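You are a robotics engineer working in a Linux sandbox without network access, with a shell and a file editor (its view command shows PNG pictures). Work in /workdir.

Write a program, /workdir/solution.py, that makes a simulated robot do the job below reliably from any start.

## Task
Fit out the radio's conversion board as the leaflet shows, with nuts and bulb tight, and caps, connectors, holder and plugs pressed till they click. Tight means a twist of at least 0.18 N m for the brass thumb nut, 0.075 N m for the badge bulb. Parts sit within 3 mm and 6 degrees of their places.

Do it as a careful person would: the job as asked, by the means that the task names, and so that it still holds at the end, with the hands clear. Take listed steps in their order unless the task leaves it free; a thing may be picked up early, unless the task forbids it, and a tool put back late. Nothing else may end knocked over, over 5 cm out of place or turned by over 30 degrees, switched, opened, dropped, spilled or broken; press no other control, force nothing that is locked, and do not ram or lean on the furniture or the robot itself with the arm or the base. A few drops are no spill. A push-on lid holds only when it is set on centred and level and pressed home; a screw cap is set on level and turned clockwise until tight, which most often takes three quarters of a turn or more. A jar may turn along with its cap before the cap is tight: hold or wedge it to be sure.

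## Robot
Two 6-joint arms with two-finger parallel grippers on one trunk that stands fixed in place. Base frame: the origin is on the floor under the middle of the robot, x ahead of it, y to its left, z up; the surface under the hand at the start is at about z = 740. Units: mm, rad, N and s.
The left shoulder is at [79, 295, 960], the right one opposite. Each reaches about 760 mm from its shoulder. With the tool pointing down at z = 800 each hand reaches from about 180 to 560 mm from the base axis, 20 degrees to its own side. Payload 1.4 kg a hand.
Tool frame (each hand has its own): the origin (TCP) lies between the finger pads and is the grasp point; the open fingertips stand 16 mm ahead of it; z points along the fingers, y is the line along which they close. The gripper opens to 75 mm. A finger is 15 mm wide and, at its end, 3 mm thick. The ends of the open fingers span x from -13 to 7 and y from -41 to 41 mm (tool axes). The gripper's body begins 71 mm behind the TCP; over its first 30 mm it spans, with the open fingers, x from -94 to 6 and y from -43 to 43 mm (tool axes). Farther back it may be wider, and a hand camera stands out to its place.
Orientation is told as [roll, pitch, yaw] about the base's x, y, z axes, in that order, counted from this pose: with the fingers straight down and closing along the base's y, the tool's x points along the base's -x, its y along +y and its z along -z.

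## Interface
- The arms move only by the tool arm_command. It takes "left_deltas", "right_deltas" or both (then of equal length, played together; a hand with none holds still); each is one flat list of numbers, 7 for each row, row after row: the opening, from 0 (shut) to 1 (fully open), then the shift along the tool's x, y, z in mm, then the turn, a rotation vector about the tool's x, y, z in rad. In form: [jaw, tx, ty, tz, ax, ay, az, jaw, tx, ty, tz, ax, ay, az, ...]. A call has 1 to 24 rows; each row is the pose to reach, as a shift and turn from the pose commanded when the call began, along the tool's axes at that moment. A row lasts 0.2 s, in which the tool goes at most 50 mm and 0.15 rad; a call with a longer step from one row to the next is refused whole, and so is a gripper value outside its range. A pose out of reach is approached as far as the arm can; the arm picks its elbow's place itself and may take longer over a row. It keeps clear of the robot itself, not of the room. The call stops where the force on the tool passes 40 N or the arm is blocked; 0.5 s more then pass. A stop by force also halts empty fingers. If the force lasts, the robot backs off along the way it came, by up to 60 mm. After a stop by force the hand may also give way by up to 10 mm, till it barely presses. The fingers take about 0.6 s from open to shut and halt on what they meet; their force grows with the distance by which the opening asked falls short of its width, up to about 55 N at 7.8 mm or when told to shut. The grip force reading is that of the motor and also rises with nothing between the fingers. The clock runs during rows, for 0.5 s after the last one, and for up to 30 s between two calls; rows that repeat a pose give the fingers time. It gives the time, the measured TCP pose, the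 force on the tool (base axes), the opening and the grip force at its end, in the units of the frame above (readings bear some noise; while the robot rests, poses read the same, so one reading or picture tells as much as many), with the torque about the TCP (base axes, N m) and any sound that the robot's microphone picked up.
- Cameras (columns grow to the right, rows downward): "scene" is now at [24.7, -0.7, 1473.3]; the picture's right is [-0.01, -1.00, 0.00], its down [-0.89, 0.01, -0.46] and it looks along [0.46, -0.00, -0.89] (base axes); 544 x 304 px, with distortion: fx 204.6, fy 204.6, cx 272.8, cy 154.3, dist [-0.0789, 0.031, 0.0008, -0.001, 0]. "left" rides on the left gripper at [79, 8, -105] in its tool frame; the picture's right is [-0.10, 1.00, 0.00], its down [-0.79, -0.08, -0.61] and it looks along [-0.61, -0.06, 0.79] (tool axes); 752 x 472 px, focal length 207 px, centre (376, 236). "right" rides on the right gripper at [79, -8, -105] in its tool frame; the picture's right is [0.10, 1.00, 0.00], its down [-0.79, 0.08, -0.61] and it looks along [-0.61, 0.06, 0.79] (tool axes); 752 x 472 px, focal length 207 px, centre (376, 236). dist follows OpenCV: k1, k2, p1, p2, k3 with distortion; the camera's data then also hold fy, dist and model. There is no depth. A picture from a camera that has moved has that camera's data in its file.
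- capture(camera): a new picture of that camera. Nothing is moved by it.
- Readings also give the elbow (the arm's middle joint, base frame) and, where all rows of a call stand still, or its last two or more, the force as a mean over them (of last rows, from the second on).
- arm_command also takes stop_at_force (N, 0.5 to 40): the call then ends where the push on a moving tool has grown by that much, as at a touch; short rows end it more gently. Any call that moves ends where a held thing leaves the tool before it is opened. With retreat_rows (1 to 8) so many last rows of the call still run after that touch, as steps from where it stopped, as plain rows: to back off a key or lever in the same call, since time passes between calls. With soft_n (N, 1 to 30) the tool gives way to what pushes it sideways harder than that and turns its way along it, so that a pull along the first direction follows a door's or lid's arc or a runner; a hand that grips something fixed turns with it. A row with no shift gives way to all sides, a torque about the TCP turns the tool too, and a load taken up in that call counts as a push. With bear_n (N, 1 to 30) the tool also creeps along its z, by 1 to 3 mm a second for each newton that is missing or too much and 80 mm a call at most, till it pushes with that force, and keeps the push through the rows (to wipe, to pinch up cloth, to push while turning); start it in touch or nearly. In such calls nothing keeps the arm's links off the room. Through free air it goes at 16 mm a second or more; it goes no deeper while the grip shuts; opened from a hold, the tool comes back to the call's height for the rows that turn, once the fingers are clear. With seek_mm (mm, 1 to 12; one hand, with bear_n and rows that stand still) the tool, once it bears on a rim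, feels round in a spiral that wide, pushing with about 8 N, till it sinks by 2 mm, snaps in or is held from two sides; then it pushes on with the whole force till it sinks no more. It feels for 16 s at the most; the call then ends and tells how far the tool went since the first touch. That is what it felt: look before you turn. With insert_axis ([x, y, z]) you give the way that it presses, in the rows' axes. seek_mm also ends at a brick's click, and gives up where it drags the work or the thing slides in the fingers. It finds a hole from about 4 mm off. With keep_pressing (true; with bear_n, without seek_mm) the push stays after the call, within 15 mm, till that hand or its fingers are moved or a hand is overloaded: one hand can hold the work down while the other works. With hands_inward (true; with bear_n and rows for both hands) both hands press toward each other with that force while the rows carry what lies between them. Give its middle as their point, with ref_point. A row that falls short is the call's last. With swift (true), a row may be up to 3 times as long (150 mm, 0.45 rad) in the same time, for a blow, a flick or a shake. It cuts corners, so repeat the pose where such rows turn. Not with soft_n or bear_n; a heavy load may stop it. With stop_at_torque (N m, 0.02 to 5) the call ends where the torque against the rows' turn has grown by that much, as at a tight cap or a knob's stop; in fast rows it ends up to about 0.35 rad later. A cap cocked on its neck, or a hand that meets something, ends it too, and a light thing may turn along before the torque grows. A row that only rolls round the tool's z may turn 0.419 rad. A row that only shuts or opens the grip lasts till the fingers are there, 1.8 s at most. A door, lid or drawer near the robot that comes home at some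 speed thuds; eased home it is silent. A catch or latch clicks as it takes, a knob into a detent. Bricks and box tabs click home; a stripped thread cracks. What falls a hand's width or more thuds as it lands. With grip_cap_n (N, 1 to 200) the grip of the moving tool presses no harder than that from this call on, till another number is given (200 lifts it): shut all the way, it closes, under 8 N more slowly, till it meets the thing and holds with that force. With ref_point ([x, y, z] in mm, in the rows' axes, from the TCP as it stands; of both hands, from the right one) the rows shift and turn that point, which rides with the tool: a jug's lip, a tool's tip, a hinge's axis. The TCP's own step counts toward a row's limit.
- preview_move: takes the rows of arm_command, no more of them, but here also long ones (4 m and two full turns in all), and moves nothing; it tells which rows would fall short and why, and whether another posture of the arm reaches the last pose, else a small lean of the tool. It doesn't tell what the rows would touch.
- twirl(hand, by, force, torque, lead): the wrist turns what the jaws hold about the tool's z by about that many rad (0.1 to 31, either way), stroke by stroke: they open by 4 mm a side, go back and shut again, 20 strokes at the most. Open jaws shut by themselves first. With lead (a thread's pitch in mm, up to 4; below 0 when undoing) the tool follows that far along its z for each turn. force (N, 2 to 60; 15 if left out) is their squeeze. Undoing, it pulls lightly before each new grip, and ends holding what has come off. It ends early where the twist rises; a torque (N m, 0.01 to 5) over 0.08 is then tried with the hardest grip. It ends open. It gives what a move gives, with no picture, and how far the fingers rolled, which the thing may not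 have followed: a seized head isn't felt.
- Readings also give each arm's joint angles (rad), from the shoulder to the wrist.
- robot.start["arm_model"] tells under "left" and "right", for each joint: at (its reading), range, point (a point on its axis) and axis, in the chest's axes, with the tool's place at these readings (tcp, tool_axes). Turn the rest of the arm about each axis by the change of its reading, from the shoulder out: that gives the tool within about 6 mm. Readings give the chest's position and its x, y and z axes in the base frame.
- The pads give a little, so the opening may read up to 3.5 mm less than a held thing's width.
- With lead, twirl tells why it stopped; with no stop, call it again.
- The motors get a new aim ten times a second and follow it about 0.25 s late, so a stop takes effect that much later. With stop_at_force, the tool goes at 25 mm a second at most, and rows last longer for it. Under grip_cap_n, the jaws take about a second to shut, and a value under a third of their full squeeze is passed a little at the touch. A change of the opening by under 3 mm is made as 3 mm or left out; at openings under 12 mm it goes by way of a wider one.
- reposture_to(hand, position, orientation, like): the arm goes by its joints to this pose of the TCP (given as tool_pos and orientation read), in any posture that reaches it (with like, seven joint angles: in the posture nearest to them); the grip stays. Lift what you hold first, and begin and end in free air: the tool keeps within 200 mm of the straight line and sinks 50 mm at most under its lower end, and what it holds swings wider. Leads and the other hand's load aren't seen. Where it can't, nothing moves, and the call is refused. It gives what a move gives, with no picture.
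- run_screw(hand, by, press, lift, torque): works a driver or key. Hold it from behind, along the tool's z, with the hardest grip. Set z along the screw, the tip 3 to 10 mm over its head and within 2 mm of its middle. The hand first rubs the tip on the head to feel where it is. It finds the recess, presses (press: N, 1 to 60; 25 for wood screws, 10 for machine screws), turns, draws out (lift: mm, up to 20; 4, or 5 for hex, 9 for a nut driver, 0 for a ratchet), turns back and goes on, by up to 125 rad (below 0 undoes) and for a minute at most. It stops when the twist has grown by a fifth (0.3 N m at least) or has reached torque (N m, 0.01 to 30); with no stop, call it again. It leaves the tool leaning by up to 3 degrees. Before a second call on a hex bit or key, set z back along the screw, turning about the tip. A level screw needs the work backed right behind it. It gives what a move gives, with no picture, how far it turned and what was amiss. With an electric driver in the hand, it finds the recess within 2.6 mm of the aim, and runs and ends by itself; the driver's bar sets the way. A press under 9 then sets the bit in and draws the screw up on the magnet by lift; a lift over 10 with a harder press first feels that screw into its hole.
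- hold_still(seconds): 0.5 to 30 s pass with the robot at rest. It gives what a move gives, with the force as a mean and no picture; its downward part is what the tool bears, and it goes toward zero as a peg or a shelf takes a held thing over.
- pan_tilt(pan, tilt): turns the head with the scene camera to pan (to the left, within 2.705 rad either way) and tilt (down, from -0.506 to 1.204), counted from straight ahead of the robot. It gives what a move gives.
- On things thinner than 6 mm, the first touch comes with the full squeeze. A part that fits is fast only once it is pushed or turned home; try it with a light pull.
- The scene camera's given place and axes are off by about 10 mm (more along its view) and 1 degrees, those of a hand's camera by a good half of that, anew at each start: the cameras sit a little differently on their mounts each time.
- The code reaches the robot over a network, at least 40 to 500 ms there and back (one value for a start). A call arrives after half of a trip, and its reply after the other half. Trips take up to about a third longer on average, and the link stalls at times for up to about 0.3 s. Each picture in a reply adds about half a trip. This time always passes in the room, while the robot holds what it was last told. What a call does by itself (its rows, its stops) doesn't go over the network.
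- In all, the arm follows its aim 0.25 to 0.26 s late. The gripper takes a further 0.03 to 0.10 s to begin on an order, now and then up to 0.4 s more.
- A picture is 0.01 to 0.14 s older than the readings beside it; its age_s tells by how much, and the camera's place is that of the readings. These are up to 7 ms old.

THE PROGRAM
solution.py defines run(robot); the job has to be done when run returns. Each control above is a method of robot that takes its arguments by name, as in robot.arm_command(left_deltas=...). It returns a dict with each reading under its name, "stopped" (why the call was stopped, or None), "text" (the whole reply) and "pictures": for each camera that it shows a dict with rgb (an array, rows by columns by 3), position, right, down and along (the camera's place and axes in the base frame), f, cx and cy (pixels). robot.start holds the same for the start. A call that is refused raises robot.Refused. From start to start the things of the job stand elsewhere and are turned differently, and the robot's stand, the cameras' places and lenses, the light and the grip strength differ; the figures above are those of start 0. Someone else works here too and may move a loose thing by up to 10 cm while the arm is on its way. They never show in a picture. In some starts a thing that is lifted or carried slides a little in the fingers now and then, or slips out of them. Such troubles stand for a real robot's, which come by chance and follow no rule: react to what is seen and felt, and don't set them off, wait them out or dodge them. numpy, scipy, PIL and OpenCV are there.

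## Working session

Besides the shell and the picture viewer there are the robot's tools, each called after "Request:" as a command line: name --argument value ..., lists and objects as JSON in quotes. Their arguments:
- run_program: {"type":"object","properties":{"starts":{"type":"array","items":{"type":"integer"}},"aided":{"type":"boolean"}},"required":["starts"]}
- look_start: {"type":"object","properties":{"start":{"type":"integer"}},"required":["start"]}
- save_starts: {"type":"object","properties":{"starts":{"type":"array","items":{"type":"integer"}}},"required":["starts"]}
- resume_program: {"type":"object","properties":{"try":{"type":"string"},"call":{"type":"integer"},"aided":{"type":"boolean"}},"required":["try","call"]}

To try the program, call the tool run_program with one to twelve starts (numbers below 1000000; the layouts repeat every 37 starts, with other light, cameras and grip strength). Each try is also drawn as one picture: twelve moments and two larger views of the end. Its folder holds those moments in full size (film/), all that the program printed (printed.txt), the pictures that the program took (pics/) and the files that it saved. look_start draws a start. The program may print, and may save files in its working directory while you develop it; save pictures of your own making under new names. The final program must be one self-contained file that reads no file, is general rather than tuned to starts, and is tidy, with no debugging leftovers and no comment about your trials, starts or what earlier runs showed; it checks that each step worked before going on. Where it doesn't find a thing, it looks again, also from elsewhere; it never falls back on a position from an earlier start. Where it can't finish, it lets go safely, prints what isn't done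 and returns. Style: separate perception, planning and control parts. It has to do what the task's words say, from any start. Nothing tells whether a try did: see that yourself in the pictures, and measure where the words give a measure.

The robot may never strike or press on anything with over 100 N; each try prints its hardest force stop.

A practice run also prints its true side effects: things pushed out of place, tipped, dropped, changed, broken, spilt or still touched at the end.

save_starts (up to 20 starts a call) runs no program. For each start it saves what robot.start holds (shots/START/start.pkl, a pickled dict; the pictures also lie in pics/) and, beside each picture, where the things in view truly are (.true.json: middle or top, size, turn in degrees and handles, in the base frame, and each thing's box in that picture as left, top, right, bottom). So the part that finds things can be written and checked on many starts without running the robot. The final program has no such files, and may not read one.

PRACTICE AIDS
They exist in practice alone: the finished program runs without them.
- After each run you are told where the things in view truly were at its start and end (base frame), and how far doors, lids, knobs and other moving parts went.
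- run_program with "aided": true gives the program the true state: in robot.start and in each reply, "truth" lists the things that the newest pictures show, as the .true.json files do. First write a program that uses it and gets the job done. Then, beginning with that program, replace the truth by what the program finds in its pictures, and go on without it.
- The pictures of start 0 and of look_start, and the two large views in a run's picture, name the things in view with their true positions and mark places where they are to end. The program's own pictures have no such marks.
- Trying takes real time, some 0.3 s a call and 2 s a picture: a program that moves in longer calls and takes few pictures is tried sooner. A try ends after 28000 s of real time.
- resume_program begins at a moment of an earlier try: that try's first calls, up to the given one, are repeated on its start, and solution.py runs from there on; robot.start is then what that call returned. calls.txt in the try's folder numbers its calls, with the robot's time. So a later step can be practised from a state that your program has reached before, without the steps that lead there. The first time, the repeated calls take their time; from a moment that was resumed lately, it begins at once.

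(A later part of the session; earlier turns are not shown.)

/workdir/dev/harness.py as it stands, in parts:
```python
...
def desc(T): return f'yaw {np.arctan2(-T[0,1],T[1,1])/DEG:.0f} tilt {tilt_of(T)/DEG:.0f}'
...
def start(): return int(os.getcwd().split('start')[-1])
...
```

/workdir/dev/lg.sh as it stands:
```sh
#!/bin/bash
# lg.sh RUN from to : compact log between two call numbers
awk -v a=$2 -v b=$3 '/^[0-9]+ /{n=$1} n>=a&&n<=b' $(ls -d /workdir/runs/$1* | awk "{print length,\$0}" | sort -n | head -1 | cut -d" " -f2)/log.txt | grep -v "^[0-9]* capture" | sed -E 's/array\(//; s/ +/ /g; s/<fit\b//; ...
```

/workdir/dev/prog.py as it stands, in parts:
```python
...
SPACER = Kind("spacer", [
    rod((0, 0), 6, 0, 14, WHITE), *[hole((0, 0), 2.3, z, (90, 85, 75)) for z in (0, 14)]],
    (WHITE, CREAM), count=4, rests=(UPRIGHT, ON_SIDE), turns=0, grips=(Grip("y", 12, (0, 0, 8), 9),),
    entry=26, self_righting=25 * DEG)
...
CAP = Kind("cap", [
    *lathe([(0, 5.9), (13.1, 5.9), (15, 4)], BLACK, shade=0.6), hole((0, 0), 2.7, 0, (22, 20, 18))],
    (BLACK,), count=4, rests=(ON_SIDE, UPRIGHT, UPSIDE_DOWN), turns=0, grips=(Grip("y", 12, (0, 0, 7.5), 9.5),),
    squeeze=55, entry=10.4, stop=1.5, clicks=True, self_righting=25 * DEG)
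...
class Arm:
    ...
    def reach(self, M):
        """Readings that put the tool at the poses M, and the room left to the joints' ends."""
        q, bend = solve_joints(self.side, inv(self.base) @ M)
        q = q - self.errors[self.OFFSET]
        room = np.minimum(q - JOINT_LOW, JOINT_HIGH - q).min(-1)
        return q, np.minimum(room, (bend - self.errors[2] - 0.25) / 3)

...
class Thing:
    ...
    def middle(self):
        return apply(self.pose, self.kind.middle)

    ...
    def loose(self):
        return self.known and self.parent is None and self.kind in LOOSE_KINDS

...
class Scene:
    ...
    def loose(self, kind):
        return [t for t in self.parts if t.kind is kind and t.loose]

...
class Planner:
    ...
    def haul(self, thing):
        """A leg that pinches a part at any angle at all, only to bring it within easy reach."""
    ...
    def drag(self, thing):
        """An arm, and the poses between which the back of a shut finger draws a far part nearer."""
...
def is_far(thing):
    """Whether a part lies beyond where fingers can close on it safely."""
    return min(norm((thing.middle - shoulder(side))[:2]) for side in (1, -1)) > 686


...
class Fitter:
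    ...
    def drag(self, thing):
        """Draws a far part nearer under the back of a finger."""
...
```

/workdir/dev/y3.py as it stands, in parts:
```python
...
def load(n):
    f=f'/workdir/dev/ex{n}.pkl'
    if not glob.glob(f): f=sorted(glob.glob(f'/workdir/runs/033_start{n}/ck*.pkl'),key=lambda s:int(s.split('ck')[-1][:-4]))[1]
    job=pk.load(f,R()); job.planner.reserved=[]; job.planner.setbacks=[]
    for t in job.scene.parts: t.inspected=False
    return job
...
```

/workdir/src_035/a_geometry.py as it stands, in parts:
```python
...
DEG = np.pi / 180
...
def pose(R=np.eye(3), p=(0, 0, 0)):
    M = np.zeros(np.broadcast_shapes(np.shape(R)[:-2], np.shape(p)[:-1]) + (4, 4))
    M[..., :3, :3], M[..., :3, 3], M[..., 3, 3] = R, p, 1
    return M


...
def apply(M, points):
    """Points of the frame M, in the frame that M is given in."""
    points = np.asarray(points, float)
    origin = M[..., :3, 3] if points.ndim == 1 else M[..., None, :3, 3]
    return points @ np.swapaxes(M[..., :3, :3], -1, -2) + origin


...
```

```bash
cd /workdir && cat dev/c8.py; cat dev/harness.py | head -150; ls runs/036_start15 runs/036_start15/film
```

```text
from harness import *
class R: start=None; n=0
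for ckp in('035_start11/ck29','035_start11/ck526'):
  job=pk.load(f'/workdir/runs/{ckp}.pkl',R()); sc=job.scene; pl=job.planner
  for t in sc.loose(CAP):
    if is_far(t):
        a,f,l=pl.drag(t); print(t.middle.round(),a.name,(apply(f,(0,0,15.4))-t.middle).round(),(np.arccos(-f[2,2])/DEG).round(),a.reach(f),lowest(f,gripper_balls(0))-TABLE,len(pl.path(a,shifted(f,45*UP),gripper_balls(75))))
  print([t.middle.round() for t in sc.loose(PLUG)],pl.has_room_for(sc.loose(PLUG)[0]))
  l=pl.next_leg(sc.loose(SUPPLY)[0],job.places[11].pose); print(l.width,l.end)
"""dev wrapper: logging, checkpoints"""
import sys,os,time,pickle,inspect
sys.path.insert(0,'/workdir/dev')
import prog,pk
from prog import *
np.set_printoptions(precision=2,suppress=True,linewidth=200)
LOG=open('log.txt','w',buffering=1)
def log(*a): print(*a,file=LOG)
class Rob:
    IS_ROBOT=1
    def __init__(s,robot,n=0): s.r=robot; s.n=n; s.start=robot.start; s.Refused=robot.Refused; s.last=robot.start; s.recs=[]
    def __getattr__(s,name):
        def f(**kw):
            who=[fr.function for fr in inspect.stack(0)[1:11] if fr.function not in('_send','w','run','f','follow','trace','attempt','_listen','act')]
            try: r=getattr(s.r,name)(**kw)
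            except s.Refused as e: s.n+=1; log(s.n,name,'REFUSED',e); raise
            s.n+=1; s.last=r; h='left' if 'left_deltas' in kw or kw.get('hand')=='left' else 'right'
            if name in('arm_command','twirl'):
                extra=[l for l in r['text'].split('\n') if not l.startswith(('left_','right_','chest','head','clock','left joints','right joints'))]
                log(s.n,f"{r['clock']:.0f}s",h[0],'<'.join(who[:3]),len(kw.get(h+'_deltas',[]))//7,np.array(r[h+'_tool_pos']),'F',np.array(r.get(h+'_mean force',r[h+'_force'])),'M',np.array(r[h+'_moment']),'gap',r[h+'_finger_gap'],r[h+'_grip_force'],*extra)
            else: log(s.n,name,kw,'<'.join(who[1:4]))
            if 'truth' in r: s.truth=r['truth']
            return r
        return f
def wrap(cls,name,after):
    g=getattr(cls,name)
    def w(*a,**k):
        r=g(*a,**k); after(r,*a,**k); return r
    setattr(cls,name,w)
D=np.array([1,1,1,1/DEG,1/DEG,1/DEG])
_ms=Scene.measure
def measure(sc,v,t,*a,**k):
    f,ad=_ms(sc,v,t,*a,**k); fs=[fr.function for fr in inspect.stack(0)[1:4]]
    if not f or 'survey' in fs[:2] or '_settle' in fs or fs[1]=='track_around': return f,ad
    log('      fit',t.kind.name,f.count,f'{f.share:.2f} {f.surprise:.0f}',(f.move*D).round(1))
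    def adopt():
        if fs[0]=='track_held' and a and a[0][2]: log('      SLID'); STAT.append('~')
        return ad()
    return f,adopt
Scene.measure=measure
def _look(v,h):
    v.n=h.robot.n; h.robot.view=v
    os.makedirs('st',exist_ok=True)
    pickle.dump(dict(cam=v.camera,arm=h.arm.name,tool=h.arm.pose,gap=h.arm.gap,things=[(t.kind.name,t.pose,isinstance(t.parent,Arm)) for t in h.scene.things],f=v.f,c=v.centre),open(f'st/{v.n}.pkl','wb'))
    cv2.imwrite(f'st/{v.n}.jpg',(np.exp(v.log)-20).clip(0,255).astype('u1')[...,::-1],[cv2.IMWRITE_JPEG_QUALITY,97,cv2.IMWRITE_JPEG_SAMPLING_FACTOR,cv2.IMWRITE_JPEG_SAMPLING_FACTOR_444])
wrap(Hand,'look',_look)
def desc(T): return f'yaw {np.arctan2(-T[0,1],T[1,1])/DEG:.0f} tilt {tilt_of(T)/DEG:.0f}'
def _leg(l,j,f,t,*a,**k):
    if l.width is None: STAT.append('H'); return log('  LEG',t.kind.name,t.middle.round(),l.arm.name,desc(l.start@l.grasp),'askew',l.gap,'lean %.2f'%(l.start@l.grasp)[2,1],'axis',l.grasp[:3,1].round(2))
    log('  LEG',t.kind.name,t.middle.round(),l.arm.name,desc(l.start@l.grasp),'->',desc(l.end@l.grasp),'final lean %.2f'%l.lean[2,1] if l.lean is not None else l.end[:3,3].round(),'width',l.width)
wrap(Job,'plan',_leg)
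wrap(Planner,'lead_in',lambda r,*a: r and (log('   LEAD IN'),STAT.append('^')))
def ck(job,rob): pk.save(job,f'ck{rob.n}.pkl'); log('CHECKPOINT',rob.n)
def resume(robot,path):
    rob=Rob(robot,int(path.split('ck')[-1].split('.')[0])); return pk.load('/workdir/runs/'+path,rob),rob


CUR=[None]
def where(place,th): return untwist(inv(aligned(th.kind,place.pose,th.pose))@th.pose)*D
def _wh(r,h,*a,**k):
    p=CUR[0]
    if p is not None and h.held is not None and h.held.kind is p.kind and norm(h.held.pose[:3,3]-p.pose[:3,3])<45: log('      at',where(p,h.held).round(1))
wrap(Hand,'_send',_wh)
wrap(Fitter,'_sight',lambda r,f,h,p: log('      seen',where(p,h.held).round(1),'slid',(untwist(h.held.local@h.leg.grasp,h.held.local[:3,3])*D)[[0,2,4]].round(1),'sd',np.sqrt(np.linalg.eigvalsh(h.held.doubt(p.host,h.held.pose[:3,3])[:2,:2])).round(1),tru(f.robot,f.scene,h.held)))
KEY={'spacer':'spacer','amplifier':'amplifier','cap':'cap','terminal block':'terminal','power supply':'supply','clamp bar':'bar','thumb nut':'nut','plug':'plug','lever connector':'lever','lamp holder':'holder','bulb':'bulb'}
def tru(rob,sc,th):
    T=getattr(rob,'__dict__').get('truth')
    if not T: return ''
    T=T if isinstance(T,list) else T.get('things',[])
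    for b in T:
        if b['name']=='conversion board': rob.tb=b
    b=rob.__dict__.get('tb'); c=[t for t in T if KEY[th.kind.name] in t['name']]
    if not b or not c: return 'truth -'
    B=pose(rot('z',b['yaw']*DEG),(*b['centre'][:2],740)); mine=inv(sc.board.pose)@th.pose; W=B@mine; m=apply(W,th.kind.middle)
    t=min(c,key=lambda t:norm(t['centre']-m)); dy=(t['yaw']-np.arctan2(W[1,0],W[0,0])/DEG+90)%180-90
    return f"TRUE-err {((t['centre']-m)@B[:3,:3]).round(1)} tilt {t['tilt']} ({np.arccos(min(W[2,2],1))/DEG:.0f})"+(f' dyaw {dy:.0f}' if th.kind.turns else '')
wrap(RimSearch,'missed',lambda r,s,at: (log('   MISSED',at,'next',s.aim),STAT.append('m')))
wrap(Job,'confirm',lambda r,j,p: log('   RESTS',where(p,p.part),tru(j.fitter.robot,j.scene,p.part)))
wrap(Planner,'stroke',lambda r,*a: log('  STROKE',r[0].name,len(r[1]),desc(a[2]@r[1][0])))
wrap(Fitter,'screw',lambda r,f,p,n: (log('   SCREWED',r,round(p.turns,2)),STAT.append(f'{p.turns:.2f}')))
wrap(Fitter,'press_home',lambda r,f,p,*a: (log('   POKED',r),STAT.append(f'poke{r:d}')))
wrap(Fitter,'lay',lambda *a: STAT.append('l'))
wrap(Fitter,'drag',lambda r,f,t: (STAT.append('D'),log('   DRAGGED',t.known,t.middle.round())))
wrap(Fitter,'cord_by',lambda r,f,t: (r and STAT.append('CORD'),log('   CORD',r)))
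wrap(Planner,'drag',lambda r,p,t: log('  LEG drag',t.middle.round(),r[0].name,(apply(r[1],(0,0,15))-t.middle).round(),'tilt',(np.arccos(-r[1][2,2])/DEG).round(),'room',r[0].reach(r[1])[1]))
wrap(Fitter,'search',lambda *a: STAT.append('s'))
STAT=[]; SUM=open('sum.txt','w',buffering=1)
_att=Job.attempt
def attempt(job,action,*args):
    rob=job.fitter.robot; p=args[0] if args and isinstance(args[0],Place) else None; CUR[0]=p; name=action.__name__+(f' {job.places.index(p)} {p.kind.name}' if p else ' '+args[0].name if args else ''); n0=rob.n; STAT.clear()
    log('STEP',name)
    def act(*a):
        try: return action(*a)
        except Trouble as t: log('   TROUBLE',t); STAT.append(f'[{rob.n}: {str(t)[:70]}]'); raise
    try: return _att(job,act,*args)
    finally:
        if rob.n>n0: print(name,n0,*STAT,file=SUM); ck(job,rob)
Job.attempt=attempt
def start(): return int(os.getcwd().split('start')[-1])
def do(job,which,first=True):
    try:
        if first: job.attempt(job.fitter.find_board); job.attempt(job.fitter.explore); print('missing',[k.name for k in job.scene.missing()],file=SUM)
        if first=='g':
            job.attempt(job.complete)
            for action,*p in job.steps():
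                if action==job.gather:
                    with suppress(Trouble): job.attempt(action,*p)
        dep={4:[0,1,2,3],5:[4],6:[4],7:[4],8:[4],9:[4],10:[4],12:[11],13:[12],14:[12],15:[4,11],19:[18]}; bad=set()
        for action,*p in job.steps():
            if not p or action==job.gather: continue
            p=p[0]; i=job.places.index(p)
            if action==job.clear_cord:
                if 11 in which and 11 not in bad and not job.places[12].part:
                    with suppress(Trouble): job.attempt(action,p)
                continue
            if i in bad or bad&set(dep.get(i,[])): bad.add(i); continue
            if i in which and not (p.done and not p.kind.thread):
                try: job.attempt(action,p)
                except Trouble as t: print('FAILED',i,t); print('FAILED',i,file=SUM); bad.add(i)
    except Trouble as t: print('stopped',t)
    for h in job.fitter.hands.values(): job.fitter.park(h)
    print('cpu',round(time.process_time()),'calls',job.fitter.robot.n,'left',[i for i,p in enumerate(job.places) if not p.done and i in which],file=SUM)
runs/036_start15:
calls.txt
ck106.pkl
ck114.pkl
ck140.pkl
ck29.pkl
ck4.pkl
ck42.pkl
ck58.pkl
film
film.png
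log.txt
pics
printed.txt
solution.py
st
sum.txt

runs/036_start15/film:
00_0s.png
01_14s.png
02_33s.png
03_60s.png
04_83s.png
05_101s.png
06_115s.png
07_139s.png
08_170s.png
09_199s.png
10_225s.png
11_253s.png
```

```bash
cd /workdir/dev && cat > c9.py <<'E'
from harness import *
class R: start=None; n=0
job=pk.load(f'/workdir/runs/036_start15/ck42.pkl',R()); sc=job.scene; pl=job.planner
print(sc.board.pose.round(2))
for t in sc.things: print(t.kind.name,t.middle.round(),getattr(t,'known',None),is_far(t),(np.arccos(t.pose[2,2])/DEG).round())
for t in sc.loose(CAP)+sc.loose(SPACER):
    if is_far(t):
        try:
            a,f,l=pl.drag(t); print(t.middle.round(),a.name,(apply(f,(0,0,15.4))-t.middle).round(),(np.arccos(-f[2,2])/DEG).round(),a.reach(f))
        except Trouble as e: print(t.kind.name,e)
        try: l=pl.haul(t); print('haul',l.arm.name,desc(l.start@l.grasp))
        except Trouble as e: print(t.kind.name,e)
E
python c9.py; cat ../src/a_geometry.py
```

```text
[[  0.05   1.    -0.   569.52]
 [ -1.     0.05  -0.   -32.42]
 [ -0.     0.     1.   740.02]
 [  0.     0.     0.     1.  ]]
board [570. -32. 779.] True False 0.0
leaflet [834.   3. 878.] True True 0.0
amplifier [ 635. -286.  751.] True False 0.0
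cap [ 626. -204.  746.] True False 90.0
cap [ 510. -216.  746.] True False 90.0
cap [ 561. -415.  746.] True False 90.0
clamp bar [399.   2. 746.] True False 0.0
spacer [ 709. -118.  747.] True False 0.0
bulb [ 405. -390.  751.] True False 90.0
terminal block [ 519. -427.  747.] True False 90.0
terminal block [ 394. -343.  747.] True False 90.0
power supply [650. 218. 756.] True False 1.0
plug [553. 326. 746.] True False 90.0
cap [705.  -1. 746.] True True 90.0
lever connector [466. 383. 747.] True False 0.0
lever connector [514. 266. 747.] True False 0.0
spacer [ 667. -374.  747.] True False 0.0
thumb nut [398. 170. 748.] True False 0.0
spacer [ 421. -286.  747.] True False 0.0
spacer [ 789. -112.  746.] True True 90.0
lamp holder [ 466. -303.  753.] True False 90.0
plug [341.  22. 746.] True False 82.0
stand [420. -89. 748.] True False 0.0
thumb nut [426. 106. 748.] True False 0.0
cap the cap is out of reach
haul right yaw -18 tilt 42
spacer the spacer is out of reach
spacer the spacer is out of reach
"""Fits out the radio's conversion board in the order of its leaflet.

Geometry and models   poses, the arms' kinematics, shapes of the gripper and the parts
Perception            one Kalman filter over arms and things, fed by model edges in pictures
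Planning              grasps, regrasps on the mat, viewpoints and free paths
Control               moving, gripping, setting in, pressing and screwing
Job                   the leaflet's steps, each checked before the next

Units are mm, rad and N. A pose is a 4 x 4 matrix, a twist is (shift, rotation vector).
"""
import re
from contextlib import suppress
from dataclasses import dataclass
from functools import cache, reduce
from itertools import count

import cv2
import numpy as np
from numpy.linalg import inv, norm
from scipy import ndimage
from scipy.spatial import ConvexHull
from scipy.spatial.transform import Rotation

# ======================================================================================
# Geometry
# ======================================================================================

TABLE = 740.0
DEG = np.pi / 180
UP = np.array([0.0, 0.0, 1.0])
FINGERS_DOWN = np.diag([-1.0, 1.0, -1.0])


def rot(axis, angle):
    """Rotation matrices about "x", "y" or "z"; angle may be an array."""
    k = "xyz".index(axis)
    i, j = (k + 1) % 3, (k + 2) % 3
    R = np.zeros(np.shape(angle) + (3, 3))
    R[..., k, k] = 1
    R[..., i, i] = R[..., j, j] = np.cos(angle)
    R[..., j, i] = np.sin(angle)
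    R[..., i, j] = -R[..., j, i]
    return R


def pose(R=np.eye(3), p=(0, 0, 0)):
    M = np.zeros(np.broadcast_shapes(np.shape(R)[:-2], np.shape(p)[:-1]) + (4, 4))
    M[..., :3, :3], M[..., :3, 3], M[..., 3, 3] = R, p, 1
    return M


def shifted(M, by):
    return pose(M[..., :3, :3], M[..., :3, 3] + by)


def apply(M, points):
    """Points of the frame M, in the frame that M is given in."""
    points = np.asarray(points, float)
    origin = M[..., :3, 3] if points.ndim == 1 else M[..., None, :3, 3]
    return points @ np.swapaxes(M[..., :3, :3], -1, -2) + origin


def twist(x, centre=np.zeros(3)):
    R = Rotation.from_rotvec(x[3:]).as_matrix()
    return pose(R, x[:3] + centre - R @ centre)


def untwist(M, centre=np.zeros(3)):
    return np.r_[apply(M, centre) - centre, Rotation.from_matrix(M[:3, :3]).as_rotvec()]


def adjoint(M):
    """Takes small twists of the frame M to the frame that M is given in."""
    R = M[:3, :3]
    return np.block([[R, np.cross(M[:3, 3], R.T).T], [np.zeros((3, 3)), R]])


def tool_axes(yaw, tilt):
    """Fingers closing level; a positive tilt points them outward along the yaw."""
    return rot("z", yaw) @ rot("y", -np.asarray(tilt, float)) @ FINGERS_DOWN


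def unit(v):
    return v / (norm(v, axis=-1, keepdims=True) + 1e-12)


# Nominal kinematics; side is 1 for the left arm and -1 for its mirror image.
JOINT_LOW = np.array([-2.583, -1.535, 0.035, -1.535, 0.035, -2.059])
JOINT_HIGH = np.array([3.019, 2.059, 3.054, 1.535, 3.106, 2.059])
UPPER_ARM, FOREARM, WRIST_LINK = 264.0, np.array([245.0, 0.0, 60.0]), 74.0
WRIST_TO_TCP = np.array([44.0, 0.0, 166.3])


def shoulder(side):
    return np.array([60.0, 300.0 * side, 960.0])


def chain(side, q):
    """Tool pose, and a point on and the direction of each joint's axis."""
    R1 = rot("z", -side * q[0])
    R2 = R1 @ rot("y", q[1])
    R3 = R2 @ rot("y", q[2] - np.pi / 2)
    R4 = R3 @ rot("y", q[3] - np.pi / 2)
    R5 = R4 @ rot("x", side * (q[4] - np.pi / 2))
    R6 = R5 @ rot("z", side * q[5]) @ FINGERS_DOWN
    points = np.cumsum([shoulder(side), 20 * R1[:, 0], UPPER_ARM * R2[:, 2], R3 @ FOREARM,
                        -WRIST_LINK * R4[:, 2], np.zeros(3)], axis=0)
    axes = np.array([-side * UP, *[R1[:, 1]] * 3, side * R4[:, 0], side * R5[:, 2]])
    return pose(R6, points[5] + R6 @ WRIST_TO_TCP), points, axes


def solve_joints(side, M):
    """Joint angles for tool poses, and the elbow's bend (negative out of reach)."""
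    R = M[..., :3, :3]
    x, y, z = np.moveaxis(M[..., :3, 3] - R @ WRIST_TO_TCP - shoulder(side), -1, 0)
    bearing = np.arctan2(y, x)
    Q = rot("z", -bearing) @ R @ FINGERS_DOWN
    pitch = np.arctan2(Q[..., 0, 2], Q[..., 2, 2])
    out, up = np.hypot(x, y) - 20 + WRIST_LINK * np.sin(pitch), z + WRIST_LINK * np.cos(pitch)
    fore = norm(FOREARM)
    cosine = (out ** 2 + up ** 2 - UPPER_ARM ** 2 - fore ** 2) / (2 * UPPER_ARM * fore)
    bend = np.arccos(np.clip(cosine, -1, 1))
    lift = np.arctan2(out, up) - np.arctan2(fore * np.sin(bend), UPPER_ARM + fore * np.cos(bend))
    elbow = bend + np.arctan2(FOREARM[2], FOREARM[0])
    q = np.stack([-side * bearing, lift, elbow, pitch + np.pi - lift - elbow,
                  np.pi / 2 + side * np.arcsin(np.clip(-Q[..., 1, 2], -1, 1)),
                  side * np.arctan2(Q[..., 1, 0], Q[..., 1, 1])], -1)
    return q, np.where(cosine > 1, 1 - cosine, bend)
```

View /workdir/runs/036_start15/film.png

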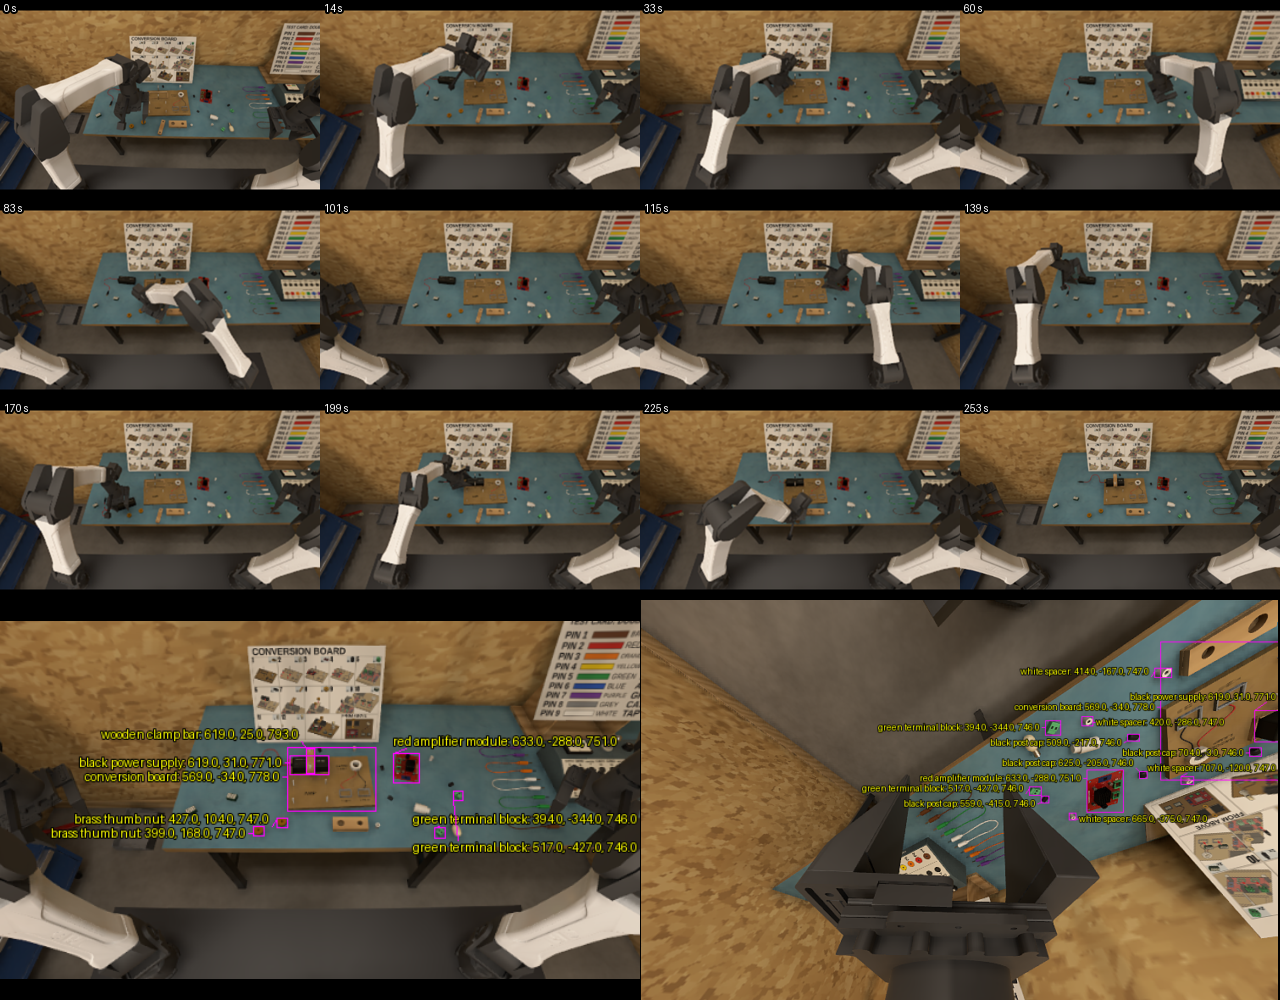

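```bash
cd /workdir && cat src/e_scene.py
```

```text
class Scene:
    """Everything that is known about the bench, kept up to date from the hand cameras."""
    CELL = 5.0
    CELLS = np.stack(np.meshgrid(np.arange(130, 850, CELL), np.arange(-720, 720, CELL), indexing="ij"), -1)
    AT_REST = np.array([20, 20, 0.2, 0.6 * DEG, 0.6 * DEG, 20 * DEG])

    def __init__(self, start):
        self.belief = Belief()
        self.arms = {name: Arm(self.belief, name, start) for name in ("left", "right")}
        self.board, self.leaflet = Thing(self.belief, BOARD), Thing(self.belief, LEAFLET)
        self.parts, self.board_missed = [], False
        self.mat = np.zeros(self.CELLS.shape[:2], bool)

    @property
    def things(self):
        return [t for t in (self.board, self.leaflet, *self.parts) if t.known]

    def last_seen(self, kind):
        """The pose in which the only thing of its kind was last seen; at worst the board's."""
        return max([self.board] + [t for t in self.parts if t.kind is kind],
                   key=lambda t: (t.kind is kind, t.known)).pose

    @property
    def cord_root(self):
        """Where the cord leaves the power supply, and the direction in which it does."""
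        supply = self.last_seen(SUPPLY)
        return apply(supply, CORD_ROOT), -supply[:3, 0]

    def loose(self, kind):
        return [t for t in self.parts if t.kind is kind and t.loose]

    def missing(self):
        return [k for k in LOOSE_KINDS if sum(t.kind is k for t in self.things) < k.count]

    def spare(self, kind):
        """A thing of that kind that stands for nothing yet."""
        thing = next((t for t in self.parts if t.kind is kind and not t.known), None)
        if thing is None:
            thing = Thing(self.belief, kind)
            self.parts.append(thing)
        return thing

    def overview(self, picture):
        """Places board and leaflet roughly from the head camera; tells whether both were seen."""
        view = View(picture, camera_pose(picture))
        (board_score, board), (leaflet_score, leaflet) = find_board(view), find_leaflet(view)
        if board_score > 0.5 and leaflet_score > 0.35:
            self.board.put(self._as_before(board), [15, 15, 0.05, 1e-4, 1e-4, 2.5 * DEG])
            self.leaflet.put(leaflet, [7, 12, 0.05, 1e-4, 1e-4, 2 * DEG], self.board)
            self.leaflet.hand_to(None)
        return board_score > 0.5 and leaflet_score > 0.35

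    def _as_before(self, M):
        """Of the two ways round of the board's outline, the one in which the board was known."""
        turned = self.board.known and M[:3, 0] @ self.board.pose[:3, 0] < 0
        return M @ pose(rot("z", np.pi * turned))

    def view_from(self, arm, picture):
        view = View(picture, arm.pose @ arm.mount)
        view.arm = arm
        return view

    def bodies_around(self, view, but=()):
        """The grippers and all things in the picture, bar some."""
        bodies = [b for arm in self.arms.values() if arm not in but
                  for b in gripper_bodies(arm.pose, arm.gap)]
        return bodies + [t.body for t in self.things if t not in but and self.in_view(view, t)]

    @staticmethod
    def in_view(view, thing):
        middle = thing.middle
        return view.shows(view.project(middle), -thing.kind.radius / view.pixel_size(middle))

    def footprint(self, kind, M, margin):
        """The cells of the mat under a thing at M and within a margin round it."""
        local = apply(inv(M), np.dstack([self.CELLS, np.full(self.mat.shape, apply(M, kind.middle)[2])]))
        return np.maximum(kind.low - local, local - kind.high).max(-1) < margin

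    def on_board(self, point):
        return bool((abs(apply(inv(self.board.pose), point)) < BOARD.high)[:2].all())

    def floor_under(self, point):
        return TABLE + BOARD_TOP * self.on_board(point)

    # ---- following what is known

    def measure(self, view, thing, slack=np.zeros(6), axes=np.eye(3), reach=16):
        """Fits a thing that may have moved by `slack` to the picture. Gives the fit and a
        function that adopts it, or None where too little of the thing shows."""
        if not self.in_view(view, thing):
            return None, None
        middle, noise, both = thing.middle, picture_noise(view, thing), np.kron(np.eye(2), axes)
        A = adjoint(pose(p=-middle)) @ (thing.jacobian() - view.arm.jacobian(camera=True))
        spread = self.belief.spread(A) + noise + both @ np.diag(np.square(slack)) @ both.T
        family = [thing] + [t for t in self.things if t.rides_on(thing)]
        others = self.bodies_around(view, family + [view.arm] * (thing.kind is OPEN_FINGERS))
        doubt = search_reach(view, middle, thing.kind.radius, spread)
        move = rough_move(view, thing.pose, spread) if thing is self.board and doubt > 1.5 * reach else np.zeros(6)
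        reach = min(doubt, reach)
        fit = fit_model(view, [t.body for t in family], others, middle, spread, reach, move, 0.8)
        if fit and fit.share < 0.72 and reach < 10 and thing.kind in (BOARD, AMP) and not thing.held:
            wide = fit_model(view, [t.body for t in family], others, middle, 9 * spread, 10, move, 0.8)
            fit = wide if wide and wide.share > fit.share + 0.03 else fit

        def adopt():
            thing.loosen(slack, axes)
            self.belief.update(A, fit.H, fit.g, noise)
            view.camera = view.arm.pose @ view.arm.mount
            return True

        return (fit, adopt) if fit and fit.count >= min(0.5 * thing.kind.radius + 6, 100) else (None, None)

    def track(self, view, thing, slack=0.0, share=0.5, surprise=50, level=True, **search):
        """True if the thing is about where it was believed, False if not, None if unseen."""
        slacks = np.repeat([slack, min(slack / thing.kind.radius, 15 * DEG)], 3)
        fit, adopt = self.measure(view, thing, slacks * ((1, 1, 0, 0, 0, 1) if level else 1), **search)
        return fit and bool(fit.share > share and fit.surprise < surprise) and adopt()

    def track_propped(self, view, thing):
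        """Follows a part that may rest on something, tilted."""
        return self.track(view, thing, 2 + thing.kind.radius / 20, 0.62, level=False)

    def track_board(self, view):
        """Follows the board, and searches the whole picture where it is not found."""
        found = self.track(view, self.board, 0.15, 0.45, 20)
        if found is not None:
            found = bool(found or self.track(view, self.board, 2.5, 0.48) or self.track(view, self.board, 40, 0.6)
                         or self.track(view, self.board, 0.15, 0.3, 6))
            self.board_missed = not found
        return found

    def track_around(self, view, but):
        """Gets the camera's bearings from the board and the other things near by."""
        self.track_board(view)
        for thing in self.parts:
            if thing.loose and thing is not but and view.pixel_size(thing.middle) < 0.06 * thing.kind.radius + 0.4:
                self.track(view, thing, 0.3, 0.6, 16)

    def track_held(self, view, thing):
        """Follows a part in the fingers, which may be as it was, have slid down or have turned too."""
        closing = view.arm.pose[:3, 1]
        level = unit(np.cross(closing, UP))
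        axes, best, adopt, points = np.c_[level, closing, np.cross(level, closing)], 0.45, None, 0
        noise = 1 / thing.kind.radius   # of a share, as small parts have few edge points
        for aside, down, turn, handicap in ((0, 0, 0, 0), (0.6, 5, 0.7, 0.04 + noise), (1.5, 6, 6, 0.08 + 2.4 * noise)):
            fit, then = self.measure(view, thing, [aside, 0, down, 0, turn * DEG, 0], axes)
            if fit and fit.count > 0.7 * points:
                merit = fit.share - handicap - 0.1 * np.log(max(fit.surprise / 6, 1))
                points = max(points, fit.count)
                if merit > best:
                    best, adopt = merit, then
            if best > 0.68:
                break
        return adopt and adopt()

    def track_fingers(self, view):
        """The wide open fingers tell how the camera sits on its gripper."""
        fingers = self.spare(OPEN_FINGERS)
        fingers.put(view.arm.pose, np.full(6, 1e-4), view.arm)
        found = self.track(view, fingers, share=0.55)
        fingers.known = False
        return found

    # ---- finding what is not

    def survey(self, view, grain=1.9):
        """Follows, forgets and finds the loose things that show in pixels finer than `grain`."""
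        self.track_board(view)
        self.track(view, self.leaflet, share=0.4)
        doubted = []
        for thing in sorted(self.parts, key=lambda t: -t.kind.radius):
            if thing.loose and view.pixel_size(thing.middle) < grain:
                tracked, pixel = self.track(view, thing, 0.5), view.pixel_size(thing.middle)
                colours = self._colours_at(view, thing)
                if colours is not None and (not tracked or pixel < 0.8 * thing.grain):
                    doubted.append((thing, tracked or colours > 0.4 and pixel > 0.9 * thing.grain))
        for thing, _ in doubted:
            thing.known = False
        strange = unlike_mat(view.log)
        found = self._search(view, strange, grain)
        for thing, plausible in doubted:
            twin = next((f for f in found if overlap(f[:2], (thing.kind, thing.pose))), None)
            if twin is None:
                thing.known = bool(plausible)
            elif twin[0] is thing.kind and (view.pixel_size(thing.middle) < 1.1 * thing.grain or not plausible):
                self._settle(view, thing, twin[1])
                found = [f for f in found if f is not twin]
            elif plausible and view.pixel_size(thing.middle) > thing.grain:
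                thing.known = True
                found = [f for f in found if f is not twin]
        for kind, M in found:
            self._settle(view, self.spare(kind), M)
        self._chart_mat(view, strange)

    def _settle(self, view, thing, M):
        thing.put(M, self.AT_REST)
        thing.grain, thing.inspected = view.pixel_size(thing.middle), False
        thing.known = bool(self.track(view, thing, reach=5) or self.track_propped(view, thing))

    def shows_at(self, view, thing):
        """Whether both edges and colours tell that the thing is where it is supposed to be."""
        return (self._colours_at(view, thing) or 0) > 0.6 and self.track(view, thing, share=0.55)

    def cord_by(self, view, thing):
        """Whether the cord lies on a part, or where the fingers would catch it with the part."""
        kind = thing.kind
        size = (90, 66) if kind is SUPPLY else (kind.high - kind.low)[:2] + 24
        zone = silhouette(view, [([block((0, 0), size, 0, kind.high[2], CORD)], thing.pose)], 0)
        zone &= ~silhouette(view, [t.body for t in self.things if t.kind in (AMP, LEAFLET)], 4)
        return (mismatch(view.log[zone], CORD) < 0.4).sum() * view.pixel_size(thing.middle) ** 2 > 25

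    def _colours_at(self, view, thing):
        """The share of the thing's place that shows its colours; None unless in plain sight."""
        own = silhouette(view, [thing.body], 0)
        sight = norm(thing.middle - view.eye)
        nearer = [b for b in self.bodies_around(view, [thing, self.board, self.leaflet])
                  if norm(b[1][:3, 3] - view.eye) < sight + 20]
        seen = own & ~silhouette(view, nearer, 2)
        if seen.sum() < max(0.75 * own.sum(), 25) or not view.shows(view.project(thing.middle), 15):
            return None
        return np.mean(np.min([mismatch(view.log[seen], c) for c in thing.kind.palette], axis=0) < 0.8)

    def _search(self, view, strange, grain):
        """Kinds and poses that explain the patches of colour which no known thing covers."""
        found, wanted = [], self.missing()
        known = [(t.kind, t.pose) for t in self.parts if t.loose]
        bodies = self.bodies_around(view)
        slab = silhouette(view, [(BOARD.solids[:1], self.board.pose)], 2)
        fittings = [(BOARD.solids[1:], M) if solids is BOARD.solids else (solids, M) for solids, M in bodies]
        hidden = silhouette(view, fittings, 2)
        strange = np.where(slab, np.minimum(strange, mismatch(view.log, MDF)), strange)
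        for palette in dict.fromkeys(kind.palette for kind in LOOSE_KINDS):
            unlike = np.min([mismatch(view.log, colour) for colour in palette], axis=0)
            for tolerance in (0.9, 0.25):
                for blob in blobs((unlike < tolerance) & (unlike < strange) & ~hidden):
                    spot = view.on_level(blob.mean(0), TABLE + 10)
                    floor = self.floor_under(view.on_level(blob.mean(0), TABLE + BOARD_TOP + 6))
                    kinds = [k for k in LOOSE_KINDS if k.palette == palette and (floor == TABLE or k in wanted)]
                    plain = view.pixel_size(spot) < grain and self._on_bench(spot) and view.shows(blob, 2).all()
                    match = plain and recognise(view, kinds, blob, hidden, floor, bodies)
                    if match and not any(overlap(match, other) for other in found + known):
                        found.append(match)
                        bodies.append((match[0].solids, match[1]))
                        hidden = hidden | silhouette(view, bodies[-1:], 2)
        return found

    def _on_bench(self, spot):
        x, y = spot[:2] - self.board.pose[:2, 3]
        return -290 < x < 250 and -545 < y < 480

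    def _chart_mat(self, view, strange):
        points = np.dstack([self.CELLS, np.full(self.mat.shape, TABLE)])
        uv = view.project(points)
        seen = view.shows(uv) & (norm(points - view.eye, axis=-1) < 2 * (view.eye[2] - TABLE))
        u, v = uv[seen].astype(int).T
        bare = cv2.dilate(strange, np.ones((3, 3), "u1"))[v, u] < 0.95
        self.mat[seen] = np.where(silhouette(view, self.bodies_around(view), 4)[v, u], self.mat[seen], bare)


def recognise(view, kinds, blob, hidden, floor, others):
    """Tries the ways in which the kinds could make this blob; gives the best kind and pose."""
    tried, matches = [], []

    def attempt(kind, M, share):
        if any(k is kind and angle_between(kind, M, N) < 35 * DEG for k, N in tried):
            return
        tried.append((kind, M))
        middle, slack = apply(M, kind.middle), 2.5 + 0.06 * kind.radius
        spread = np.diag(np.square([slack, slack, 1, 1 * DEG, 1 * DEG, 12 * DEG]))
        fit = fit_model(view, [(kind.solids, M)], others, middle, spread,
                        min(search_reach(view, middle, kind.radius, spread), 12))
        if fit and fit.count >= 14 and fit.share > share:
            matches.append((kind, twist(fit.move, middle) @ M, fit.share))

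    def best():
        points = np.vstack([apply(M, kind.corners) for kind, M, _ in matches])
        return min(matches, key=lambda m: np.log(shading_error(view, (m[0].solids, m[1]), others, points)) - 0.8 * m[2])

    guesses = [(score, kind, M) for kind in kinds for score, M in guess_poses(view, kind, blob, hidden, floor)]
    guesses.sort(key=lambda guess: -guess[0])
    for score, kind, M in guesses:
        if score > max(0.45, guesses[0][0] - 0.17) and len(tried) < 8:
            attempt(kind, M, 0.48)
    if not matches:
        return None
    kind, M, _ = favourite = best()
    tried, matches = [(kind, M)], [favourite]
    outline = np.vstack([solid.corners for solid in kind.solids if solid.sharp])
    pivot = apply(M, (outline.min(0) + outline.max(0)) / 2)
    for turn in (np.pi, np.pi / 2, -np.pi / 2)[:3 if kind.radius < 16 else 1]:
        attempt(kind, twist(np.r_[0, 0, 0, turn * UP], pivot) @ M, 0.36)
    M = best()[1]
    rest = settled(kind, M, floor)
    seen, middle = apply(M, kind.middle), apply(rest, kind.middle)
    return kind, shifted(rest, view.on_level(view.project(seen), middle[2]) - middle)


def overlap(a, b):
    """Whether two things, each a kind and a pose, lie in the same place."""
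    def inside(kind, M, other, N):
        point = apply(inv(N) @ M, kind.middle)
        return ((point > other.low - 3) & (point < other.high + 3)).all()
    return inside(*a, *b) or inside(*b, *a)


def angle_between(kind, M, N):
    """The least turn that makes a thing at M look as it would at N."""
    R = M[:3, :3].T @ N[:3, :3]
    if not kind.turns:
        return np.arccos(np.clip(R[2, 2], -1, 1))
    same = rot("z", np.arange(kind.turns) * 2 * np.pi / kind.turns)
    return Rotation.from_matrix(R @ same).magnitude().min()


def settled(kind, M, floor=TABLE):
    """The resting pose next to M."""
    up = M[2, :3]
    if not kind.turns and abs(up[2]) < 0.7:
        R = rot("z", np.arctan2(M[1, 2], M[0, 2])) @ ON_SIDE
    else:
        k = abs(up).argmax()
        R = Rotation.align_vectors(UP, M[:3, k] * np.sign(up[k]))[0].as_matrix() @ M[:3, :3]
    return kind.resting(R, apply(M, kind.middle)[:2], floor)
```

```bash
cd /workdir && grep -n "fit board" runs/036_start18/log.txt | awk '{ if ($6+0>25) print }' | head; grep -n -B12 -A3 "fit board" runs/036_start18/log.txt | awk '/fit board/{ if ($6+0>25) p=1} {buf[NR%16]=$0} p{for(i=1;i<=16;i++) print substr(buf[(NR+i)%16],1,170); exit}'; cat runs/036_start18/printed.txt | tail -5
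```

```text
(no output)
```

```bash
cd /workdir && dev/lg.sh 036_start19 150 222 150 | grep -v "fit board" | head -120
```

```text
150 226s l glide<withdraw<let_go 4 [359.1 -146.9 799.7] F [1. -0.6 -1.9]  gap 50.9 0.1
 fit power supply 342 0.68 4 [2.8 -1.8 -1.7 -0.3 -0.1 -1.6]
152 231s l park<travel<observe 21 [277.5 481.8 993.7] F [2. 1.3 0.5]  gap 74.9 0.1
153 234s r travel<observe<cord_by 12 [393.5 -150.7 833.6] F [-4.9 -1.3 0. ]  gap 74.6 0.0
 CORD False
 LEG power supply [353. -114. 756.] left yaw -91 tilt 20 -> yaw -90 tilt 20 final lean 0.09 width 43
155 239s r park<travel<pick 12 [274.5 -492.3 997.3] F [2.8 -2.1 1.1]  gap 74.6 0.0
156 244s l travel<pick<fetch 21 [357.6 -99. 800.3] F [3. -3.9 0. ]  gap 56.9 0.1
 fit power supply 308 0.74 13 [0.1 -2.2 -1.5 0.4 0.1 0. ]
 fit power supply 308 0.74 10 [0.1 -2.3 -1.5 0.4 0.1 0. ]
158 245s l glide<pick<fetch 2 [358.7 -98.8 787.4] F [-4.9 3.3 1.2]  gap 56.9 0.0
159 246s l glide<pick<fetch 3 [357.8 -99.7 771.6] F [0.2 1. 1.8]  gap 56.9 0.1
 fit power supply 318 0.79 6 [-0.2 -0.8 -0.8 0.3 -0. -0.1]
161 248s l settle<pick<fetch 3 [358.3 -99.7 769.2] F [-2.6 3.6 1.7]  gap 56.9 0.1
162 249s l close<pick<fetch 2 [358.2 -99.5 769.2] F [-1.29 1.6 1.69]  gap 42.7 55.7
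163 250s l glide<rise<pick 3 [357. -98.3 789. ] F [-0.3 -1.2 -4.8]  gap 42.7 55.7
 fit power supply 315 0.76 1 [-0.1 -0.7 -0.4 -0. 0. -0.1]
 LEAD IN
165 255s l travel<come_over 16 [255. 31.2 1047.6] F [2.7 -3.6 1.4]  gap 42.7 55.6
166 258s l travel<come_over 16 [436.8 217.2 1000.5] F [0.8 0. -0.8]  gap 42.7 55.9
167 260s l travel<come_over 7 [578. 164. 856.2] F [-9.5 1.8 -3.4]  gap 42.7 55.9
 fit power supply 305 0.77 1 [-0.1 -0.6 -0.4 0.1 0. -0. ]
169 262s l glide<come_over 5 [577.1 170.5 805.1] F [0.6 -0.8 -0.7]  gap 42.7 56.2
 at [-0.3 0.8 20.1 5. -0.1 0.1]
 fit power supply 306 0.76 1 [-0.1 -0.6 -0.3 0. -0. 0. ]
 seen [0.1 0.9 20. 4.9 -0.2 0.1] slid [0.3 0.1 -0. ] sd [0.2 0.6] 
171 264s l glide 3 [577.8 168.9 795.9] F [5.6 -0.7 -2. ]  gap 42.7 55.9
 at [0.2 1.8 10.8 4.9 -0.1 -0.1]
 fit power supply 306 0.78 1 [-0.1 -0.5 -0.3 0.1 0.1 -0. ]
 seen [-0.4 1.4 10. 4.8 -0.1 -0. ] slid [0.3 0.1 -0. ] sd [0.2 0.6] 
173 266s l glide 4 [577.2 167.2 790.5] F [5.8 0.1 7.4]  gap 42.7 55.9
 at [0.8 1.2 5.6 5. -0.2 -0. ]
 MISSED [0.79 0.37] next [-0.5 -0.5]
174 267s l glide 4 [576.7 167.6 797.7] F [-1. 0.3 -3.3]  gap 42.7 55.7
 at [0.8 0.5 12.2 4.8 -0.2 -0.1]
175 268s l glide 2 [577. 167. 796.5] F [0.2 0.2 -1.1]  gap 42.7 55.9
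 at [1. 1. 11. 5. -0.2 -0. ]
 fit power supply 305 0.77 0 [-0. -0.5 -0.3 0.1 -0. 0. ]
 seen [1. 1.3 11.4 5. -0.2 -0. ] slid [0.3 0.2 0. ] sd [0.2 0.6] 
177 270s l settle 4 [575.6 168.7 794.2] F [4.7 -1.3 -1.5]  gap 42.7 56.0
 at [0.2 -0.5 8.9 4.8 -0. -0.1]
178 271s l settle 4 [576.3 168.4 795.4] F [2.9 0.6 -1.4]  gap 42.7 55.7
 at [0.3 0.3 10.1 4.9 -0. -0. ]
179 273s l glide 4 [575.4 168.1 790.5] F [-0.1 0.5 7.2]  gap 42.7 56.1
 at [0.6 -0.6 5.9 4.8 -0.2 -0.1]
 MISSED [-0.32 -0.34] next [-0.5 0.5]
180 274s l glide 4 [576.4 169.6 796.2] F [7.1 -2.8 -3.5]  gap 42.7 56.1
 at [-0.2 0.4 10.9 4.9 0.1 0.2]
181 275s l glide 2 [574.8 170.5 794.2] F [6.4 -0.5 -2.4]  gap 42.7 55.1
 at [-0.5 -1.5 8.9 4.7 0.1 0.2]
 fit power supply 313 0.76 1 [-0. -0.4 -0.2 0.1 0. 0. ]
 seen [-1.2 -1.4 8.4 4.6 0.2 0.3] slid [0.2 0.2 0. ] sd [0.2 0.5] 
183 277s l settle 4 [577.3 169.7 797.3] F [-2.6 -0.3 -1.8]  gap 42.7 55.7
 at [-0.5 1.4 11.7 5.1 0. 0.3]
184 278s l settle 4 [576.3 170.8 795.6] F [-0.2 -0.2 -1.2]  gap 42.7 55.9
 at [-1.4 0.1 10. 5. 0.1 -0. ]
185 280s l glide 4 [576.4 169.1 790.7] F [4.1 -0.2 7.8]  gap 42.7 55.6
 at [-0.4 0.5 6. 5.2 -0.2 -0.1]
 MISSED [-0.52 1.42] next [0. -1.5]
186 281s l glide 4 [576. 166.5 796.2] F [-1.4 0.4 -3.1]  gap 42.7 56.5
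 at [1. 0.3 10.8 5.1 -0.2 -0.2]
187 282s l glide 2 [576.9 166.3 795.9] F [-6.3 1.2 -0.4]  gap 42.7 55.9
 at [1.3 1.3 10.5 5.2 -0.3 -0.2]
 fit power supply 300 0.76 0 [-0. -0.3 -0.2 0.1 0. 0. ]
 seen [1.8 1.3 10.6 5.2 -0.3 -0.3] slid [0.2 0.2 0. ] sd [0.2 0.5] 
189 284s l glide 4 [577.4 167. 790.3] F [-6.4 4.3 5.9]  gap 42.7 55.9
 at [1.2 1.8 5.3 5.3 -0.2 -0.2]
 MISSED [0.7 -1.77] next [-1.5 -1. ]
190 285s l glide 4 [576.1 167. 797.2] F [-3.7 0.7 -2.9]  gap 42.7 56.3
 at [0.8 0.6 11.8 5. -0. -0.1]
191 286s l glide 2 [574.3 167.5 794.1] F [4.5 -0.2 -1.2]  gap 42.7 55.9
 at [0.2 -1.4 8.7 4.7 0.1 -0. ]
 fit power supply 313 0.77 0 [-0. -0.3 -0.2 0. 0.1 0. ]
 seen [-0.1 -1.5 8.4 4.6 0.1 0.1] slid [0.2 0.2 0. ] sd [0.2 0.5] 
193 288s l settle 4 [575.2 168.5 795.1] F [-3. 0.7 -1.6]  gap 42.7 55.8
 at [0.2 -0.7 9.5 5. -0. 0.1]
194 290s l glide 4 [575.9 167.8 790.8] F [4.7 0.6 6.3]  gap 42.7 56.1
 at [0.9 0.2 5.8 5.3 -0.2 0.1]
 MISSED [-1.32 -0.24] next [1. 2.]
195 291s l glide 4 [578.1 170.2 799.6] F [0. 0.2 -3.8]  gap 42.7 55.7
 at [-0.3 2.1 14.2 5.3 -0.1 0. ]
196 292s l glide 2 [578.3 170.5 798.5] F [-0.8 0.5 -0.6]  gap 42.7 56.3
 at [-0.6 2.4 13.1 5.3 -0.1 0.2]
 fit power supply 300 0.76 0 [-0. -0.2 -0.2 0.1 0. 0. ]
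 seen [-0. 2.2 13.1 5.3 -0.2 0. ] slid [0.2 0.2 0. ] sd [0.2 0.5] 
198 294s l settle 4 [577.8 172.3 797. ] F [-0.3 -1. -1.5]  gap 42.7 55.7
 at [-1.8 1.6 11.6 5.2 -0.2 -0. ]
199 295s l glide 4 [576.5 171.9 790.9] F [-1.1 0.6 9.9]  gap 42.7 56.4
 at [-2.9 0.8 6.6 4.9 0.1 0.4]
 MISSED [0.97 1.77] next [-0.5 -2.5]
200 297s l glide 4 [576.1 166.7 796. ] F [-2.9 0.3 -4.4]  gap 42.7 56.0
 at [1.4 0.6 10.5 5.2 0.2 0.1]
201 298s l glide 2 [575.7 167.9 794.7] F [2.7 -0.5 -1.5]  gap 42.7 56.0
 at [1. -0.1 9.1 5.1 0.3 0. ]
 fit power supply 305 0.72 0 [-0. -0.4 -0.2 0.1 0. 0. ]
 seen [0.8 -0. 9. 5. 0.3 0.1] slid [0.2 0.3 0. ] sd [0.2 0.5] 
203 299s l settle 4 [575.9 167.1 795. ] F [1.9 0.6 -1.4]  gap 42.7 56.4
 at [1.2 0.2 9.4 5.1 0.2 0. ]
204 301s l settle 4 [576.2 167.2 795.3] F [2.8 -0.7 -2.2]  gap 42.7 56.3
 at [1.3 0.3 9.7 4.7 0.3 0.1]
205 302s l settle 4 [577. 167. 795.4] F [-6.4 1.2 -1.4]  gap 42.7 55.8
 at [1.6 1.2 9.8 4.9 0.2 0. ]
206 304s l settle 4 [574.9 168. 794.7] F [3.4 0.3 -1.4]  gap 42.7 55.9
 at [1.6 -1.2 9.2 4.7 0.1 0.1]
207 305s l glide 4 [575.8 167.3 790.5] F [4.3 1.5 8.1]  gap 42.7 56.0
 at [1.9 0.1 5.9 5.1 -0. 0.3]
 MISSED [-1.88 -1.57] next [1.5 -1.5]
208 307s l glide 4 [578.5 167.3 798.4] F [-0.9 -0.4 -2.3]  gap 42.7 56.3
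 at [2.8 2.7 13. 5.3 -0.1 0.2]
209 308s l glide 2 [578.3 167.8 796.8] F [1. 0. -0.8]  gap 42.7 56.1
 at [2.5 2.3 11.4 5.2 -0.1 0.1]
 fit power supply 304 0.77 1 [-0. -0.3 -0.2 0.1 0. 0. ]
 seen [1. 3.1 11.3 5.2 -0.1 0.3] slid [0.2 0.3 0.1] sd [0.2 0.5] 
211 310s l settle 4 [577.2 168. 795.3] F [6.1 -1.8 -2.2]  gap 42.7 55.5
 at [1. 1.7 9.9 5.1 -0.1 0.2]
212 311s l glide 4 [577.4 166.8 790.1] F [-3.7 1.6 6.8]  gap 42.7 56.2
 at [0.9 2.1 5.2 5. -0. 0. ]
 MISSED [1.09 -0.98] next [-1. 3.]
213 312s l glide 4 [576.4 170.8 797.3] F [7.7 -1.1 -3.1]  gap 42.7 56.0
 at [-1.7 0.7 12. 5. -0.1 -0.1]
```

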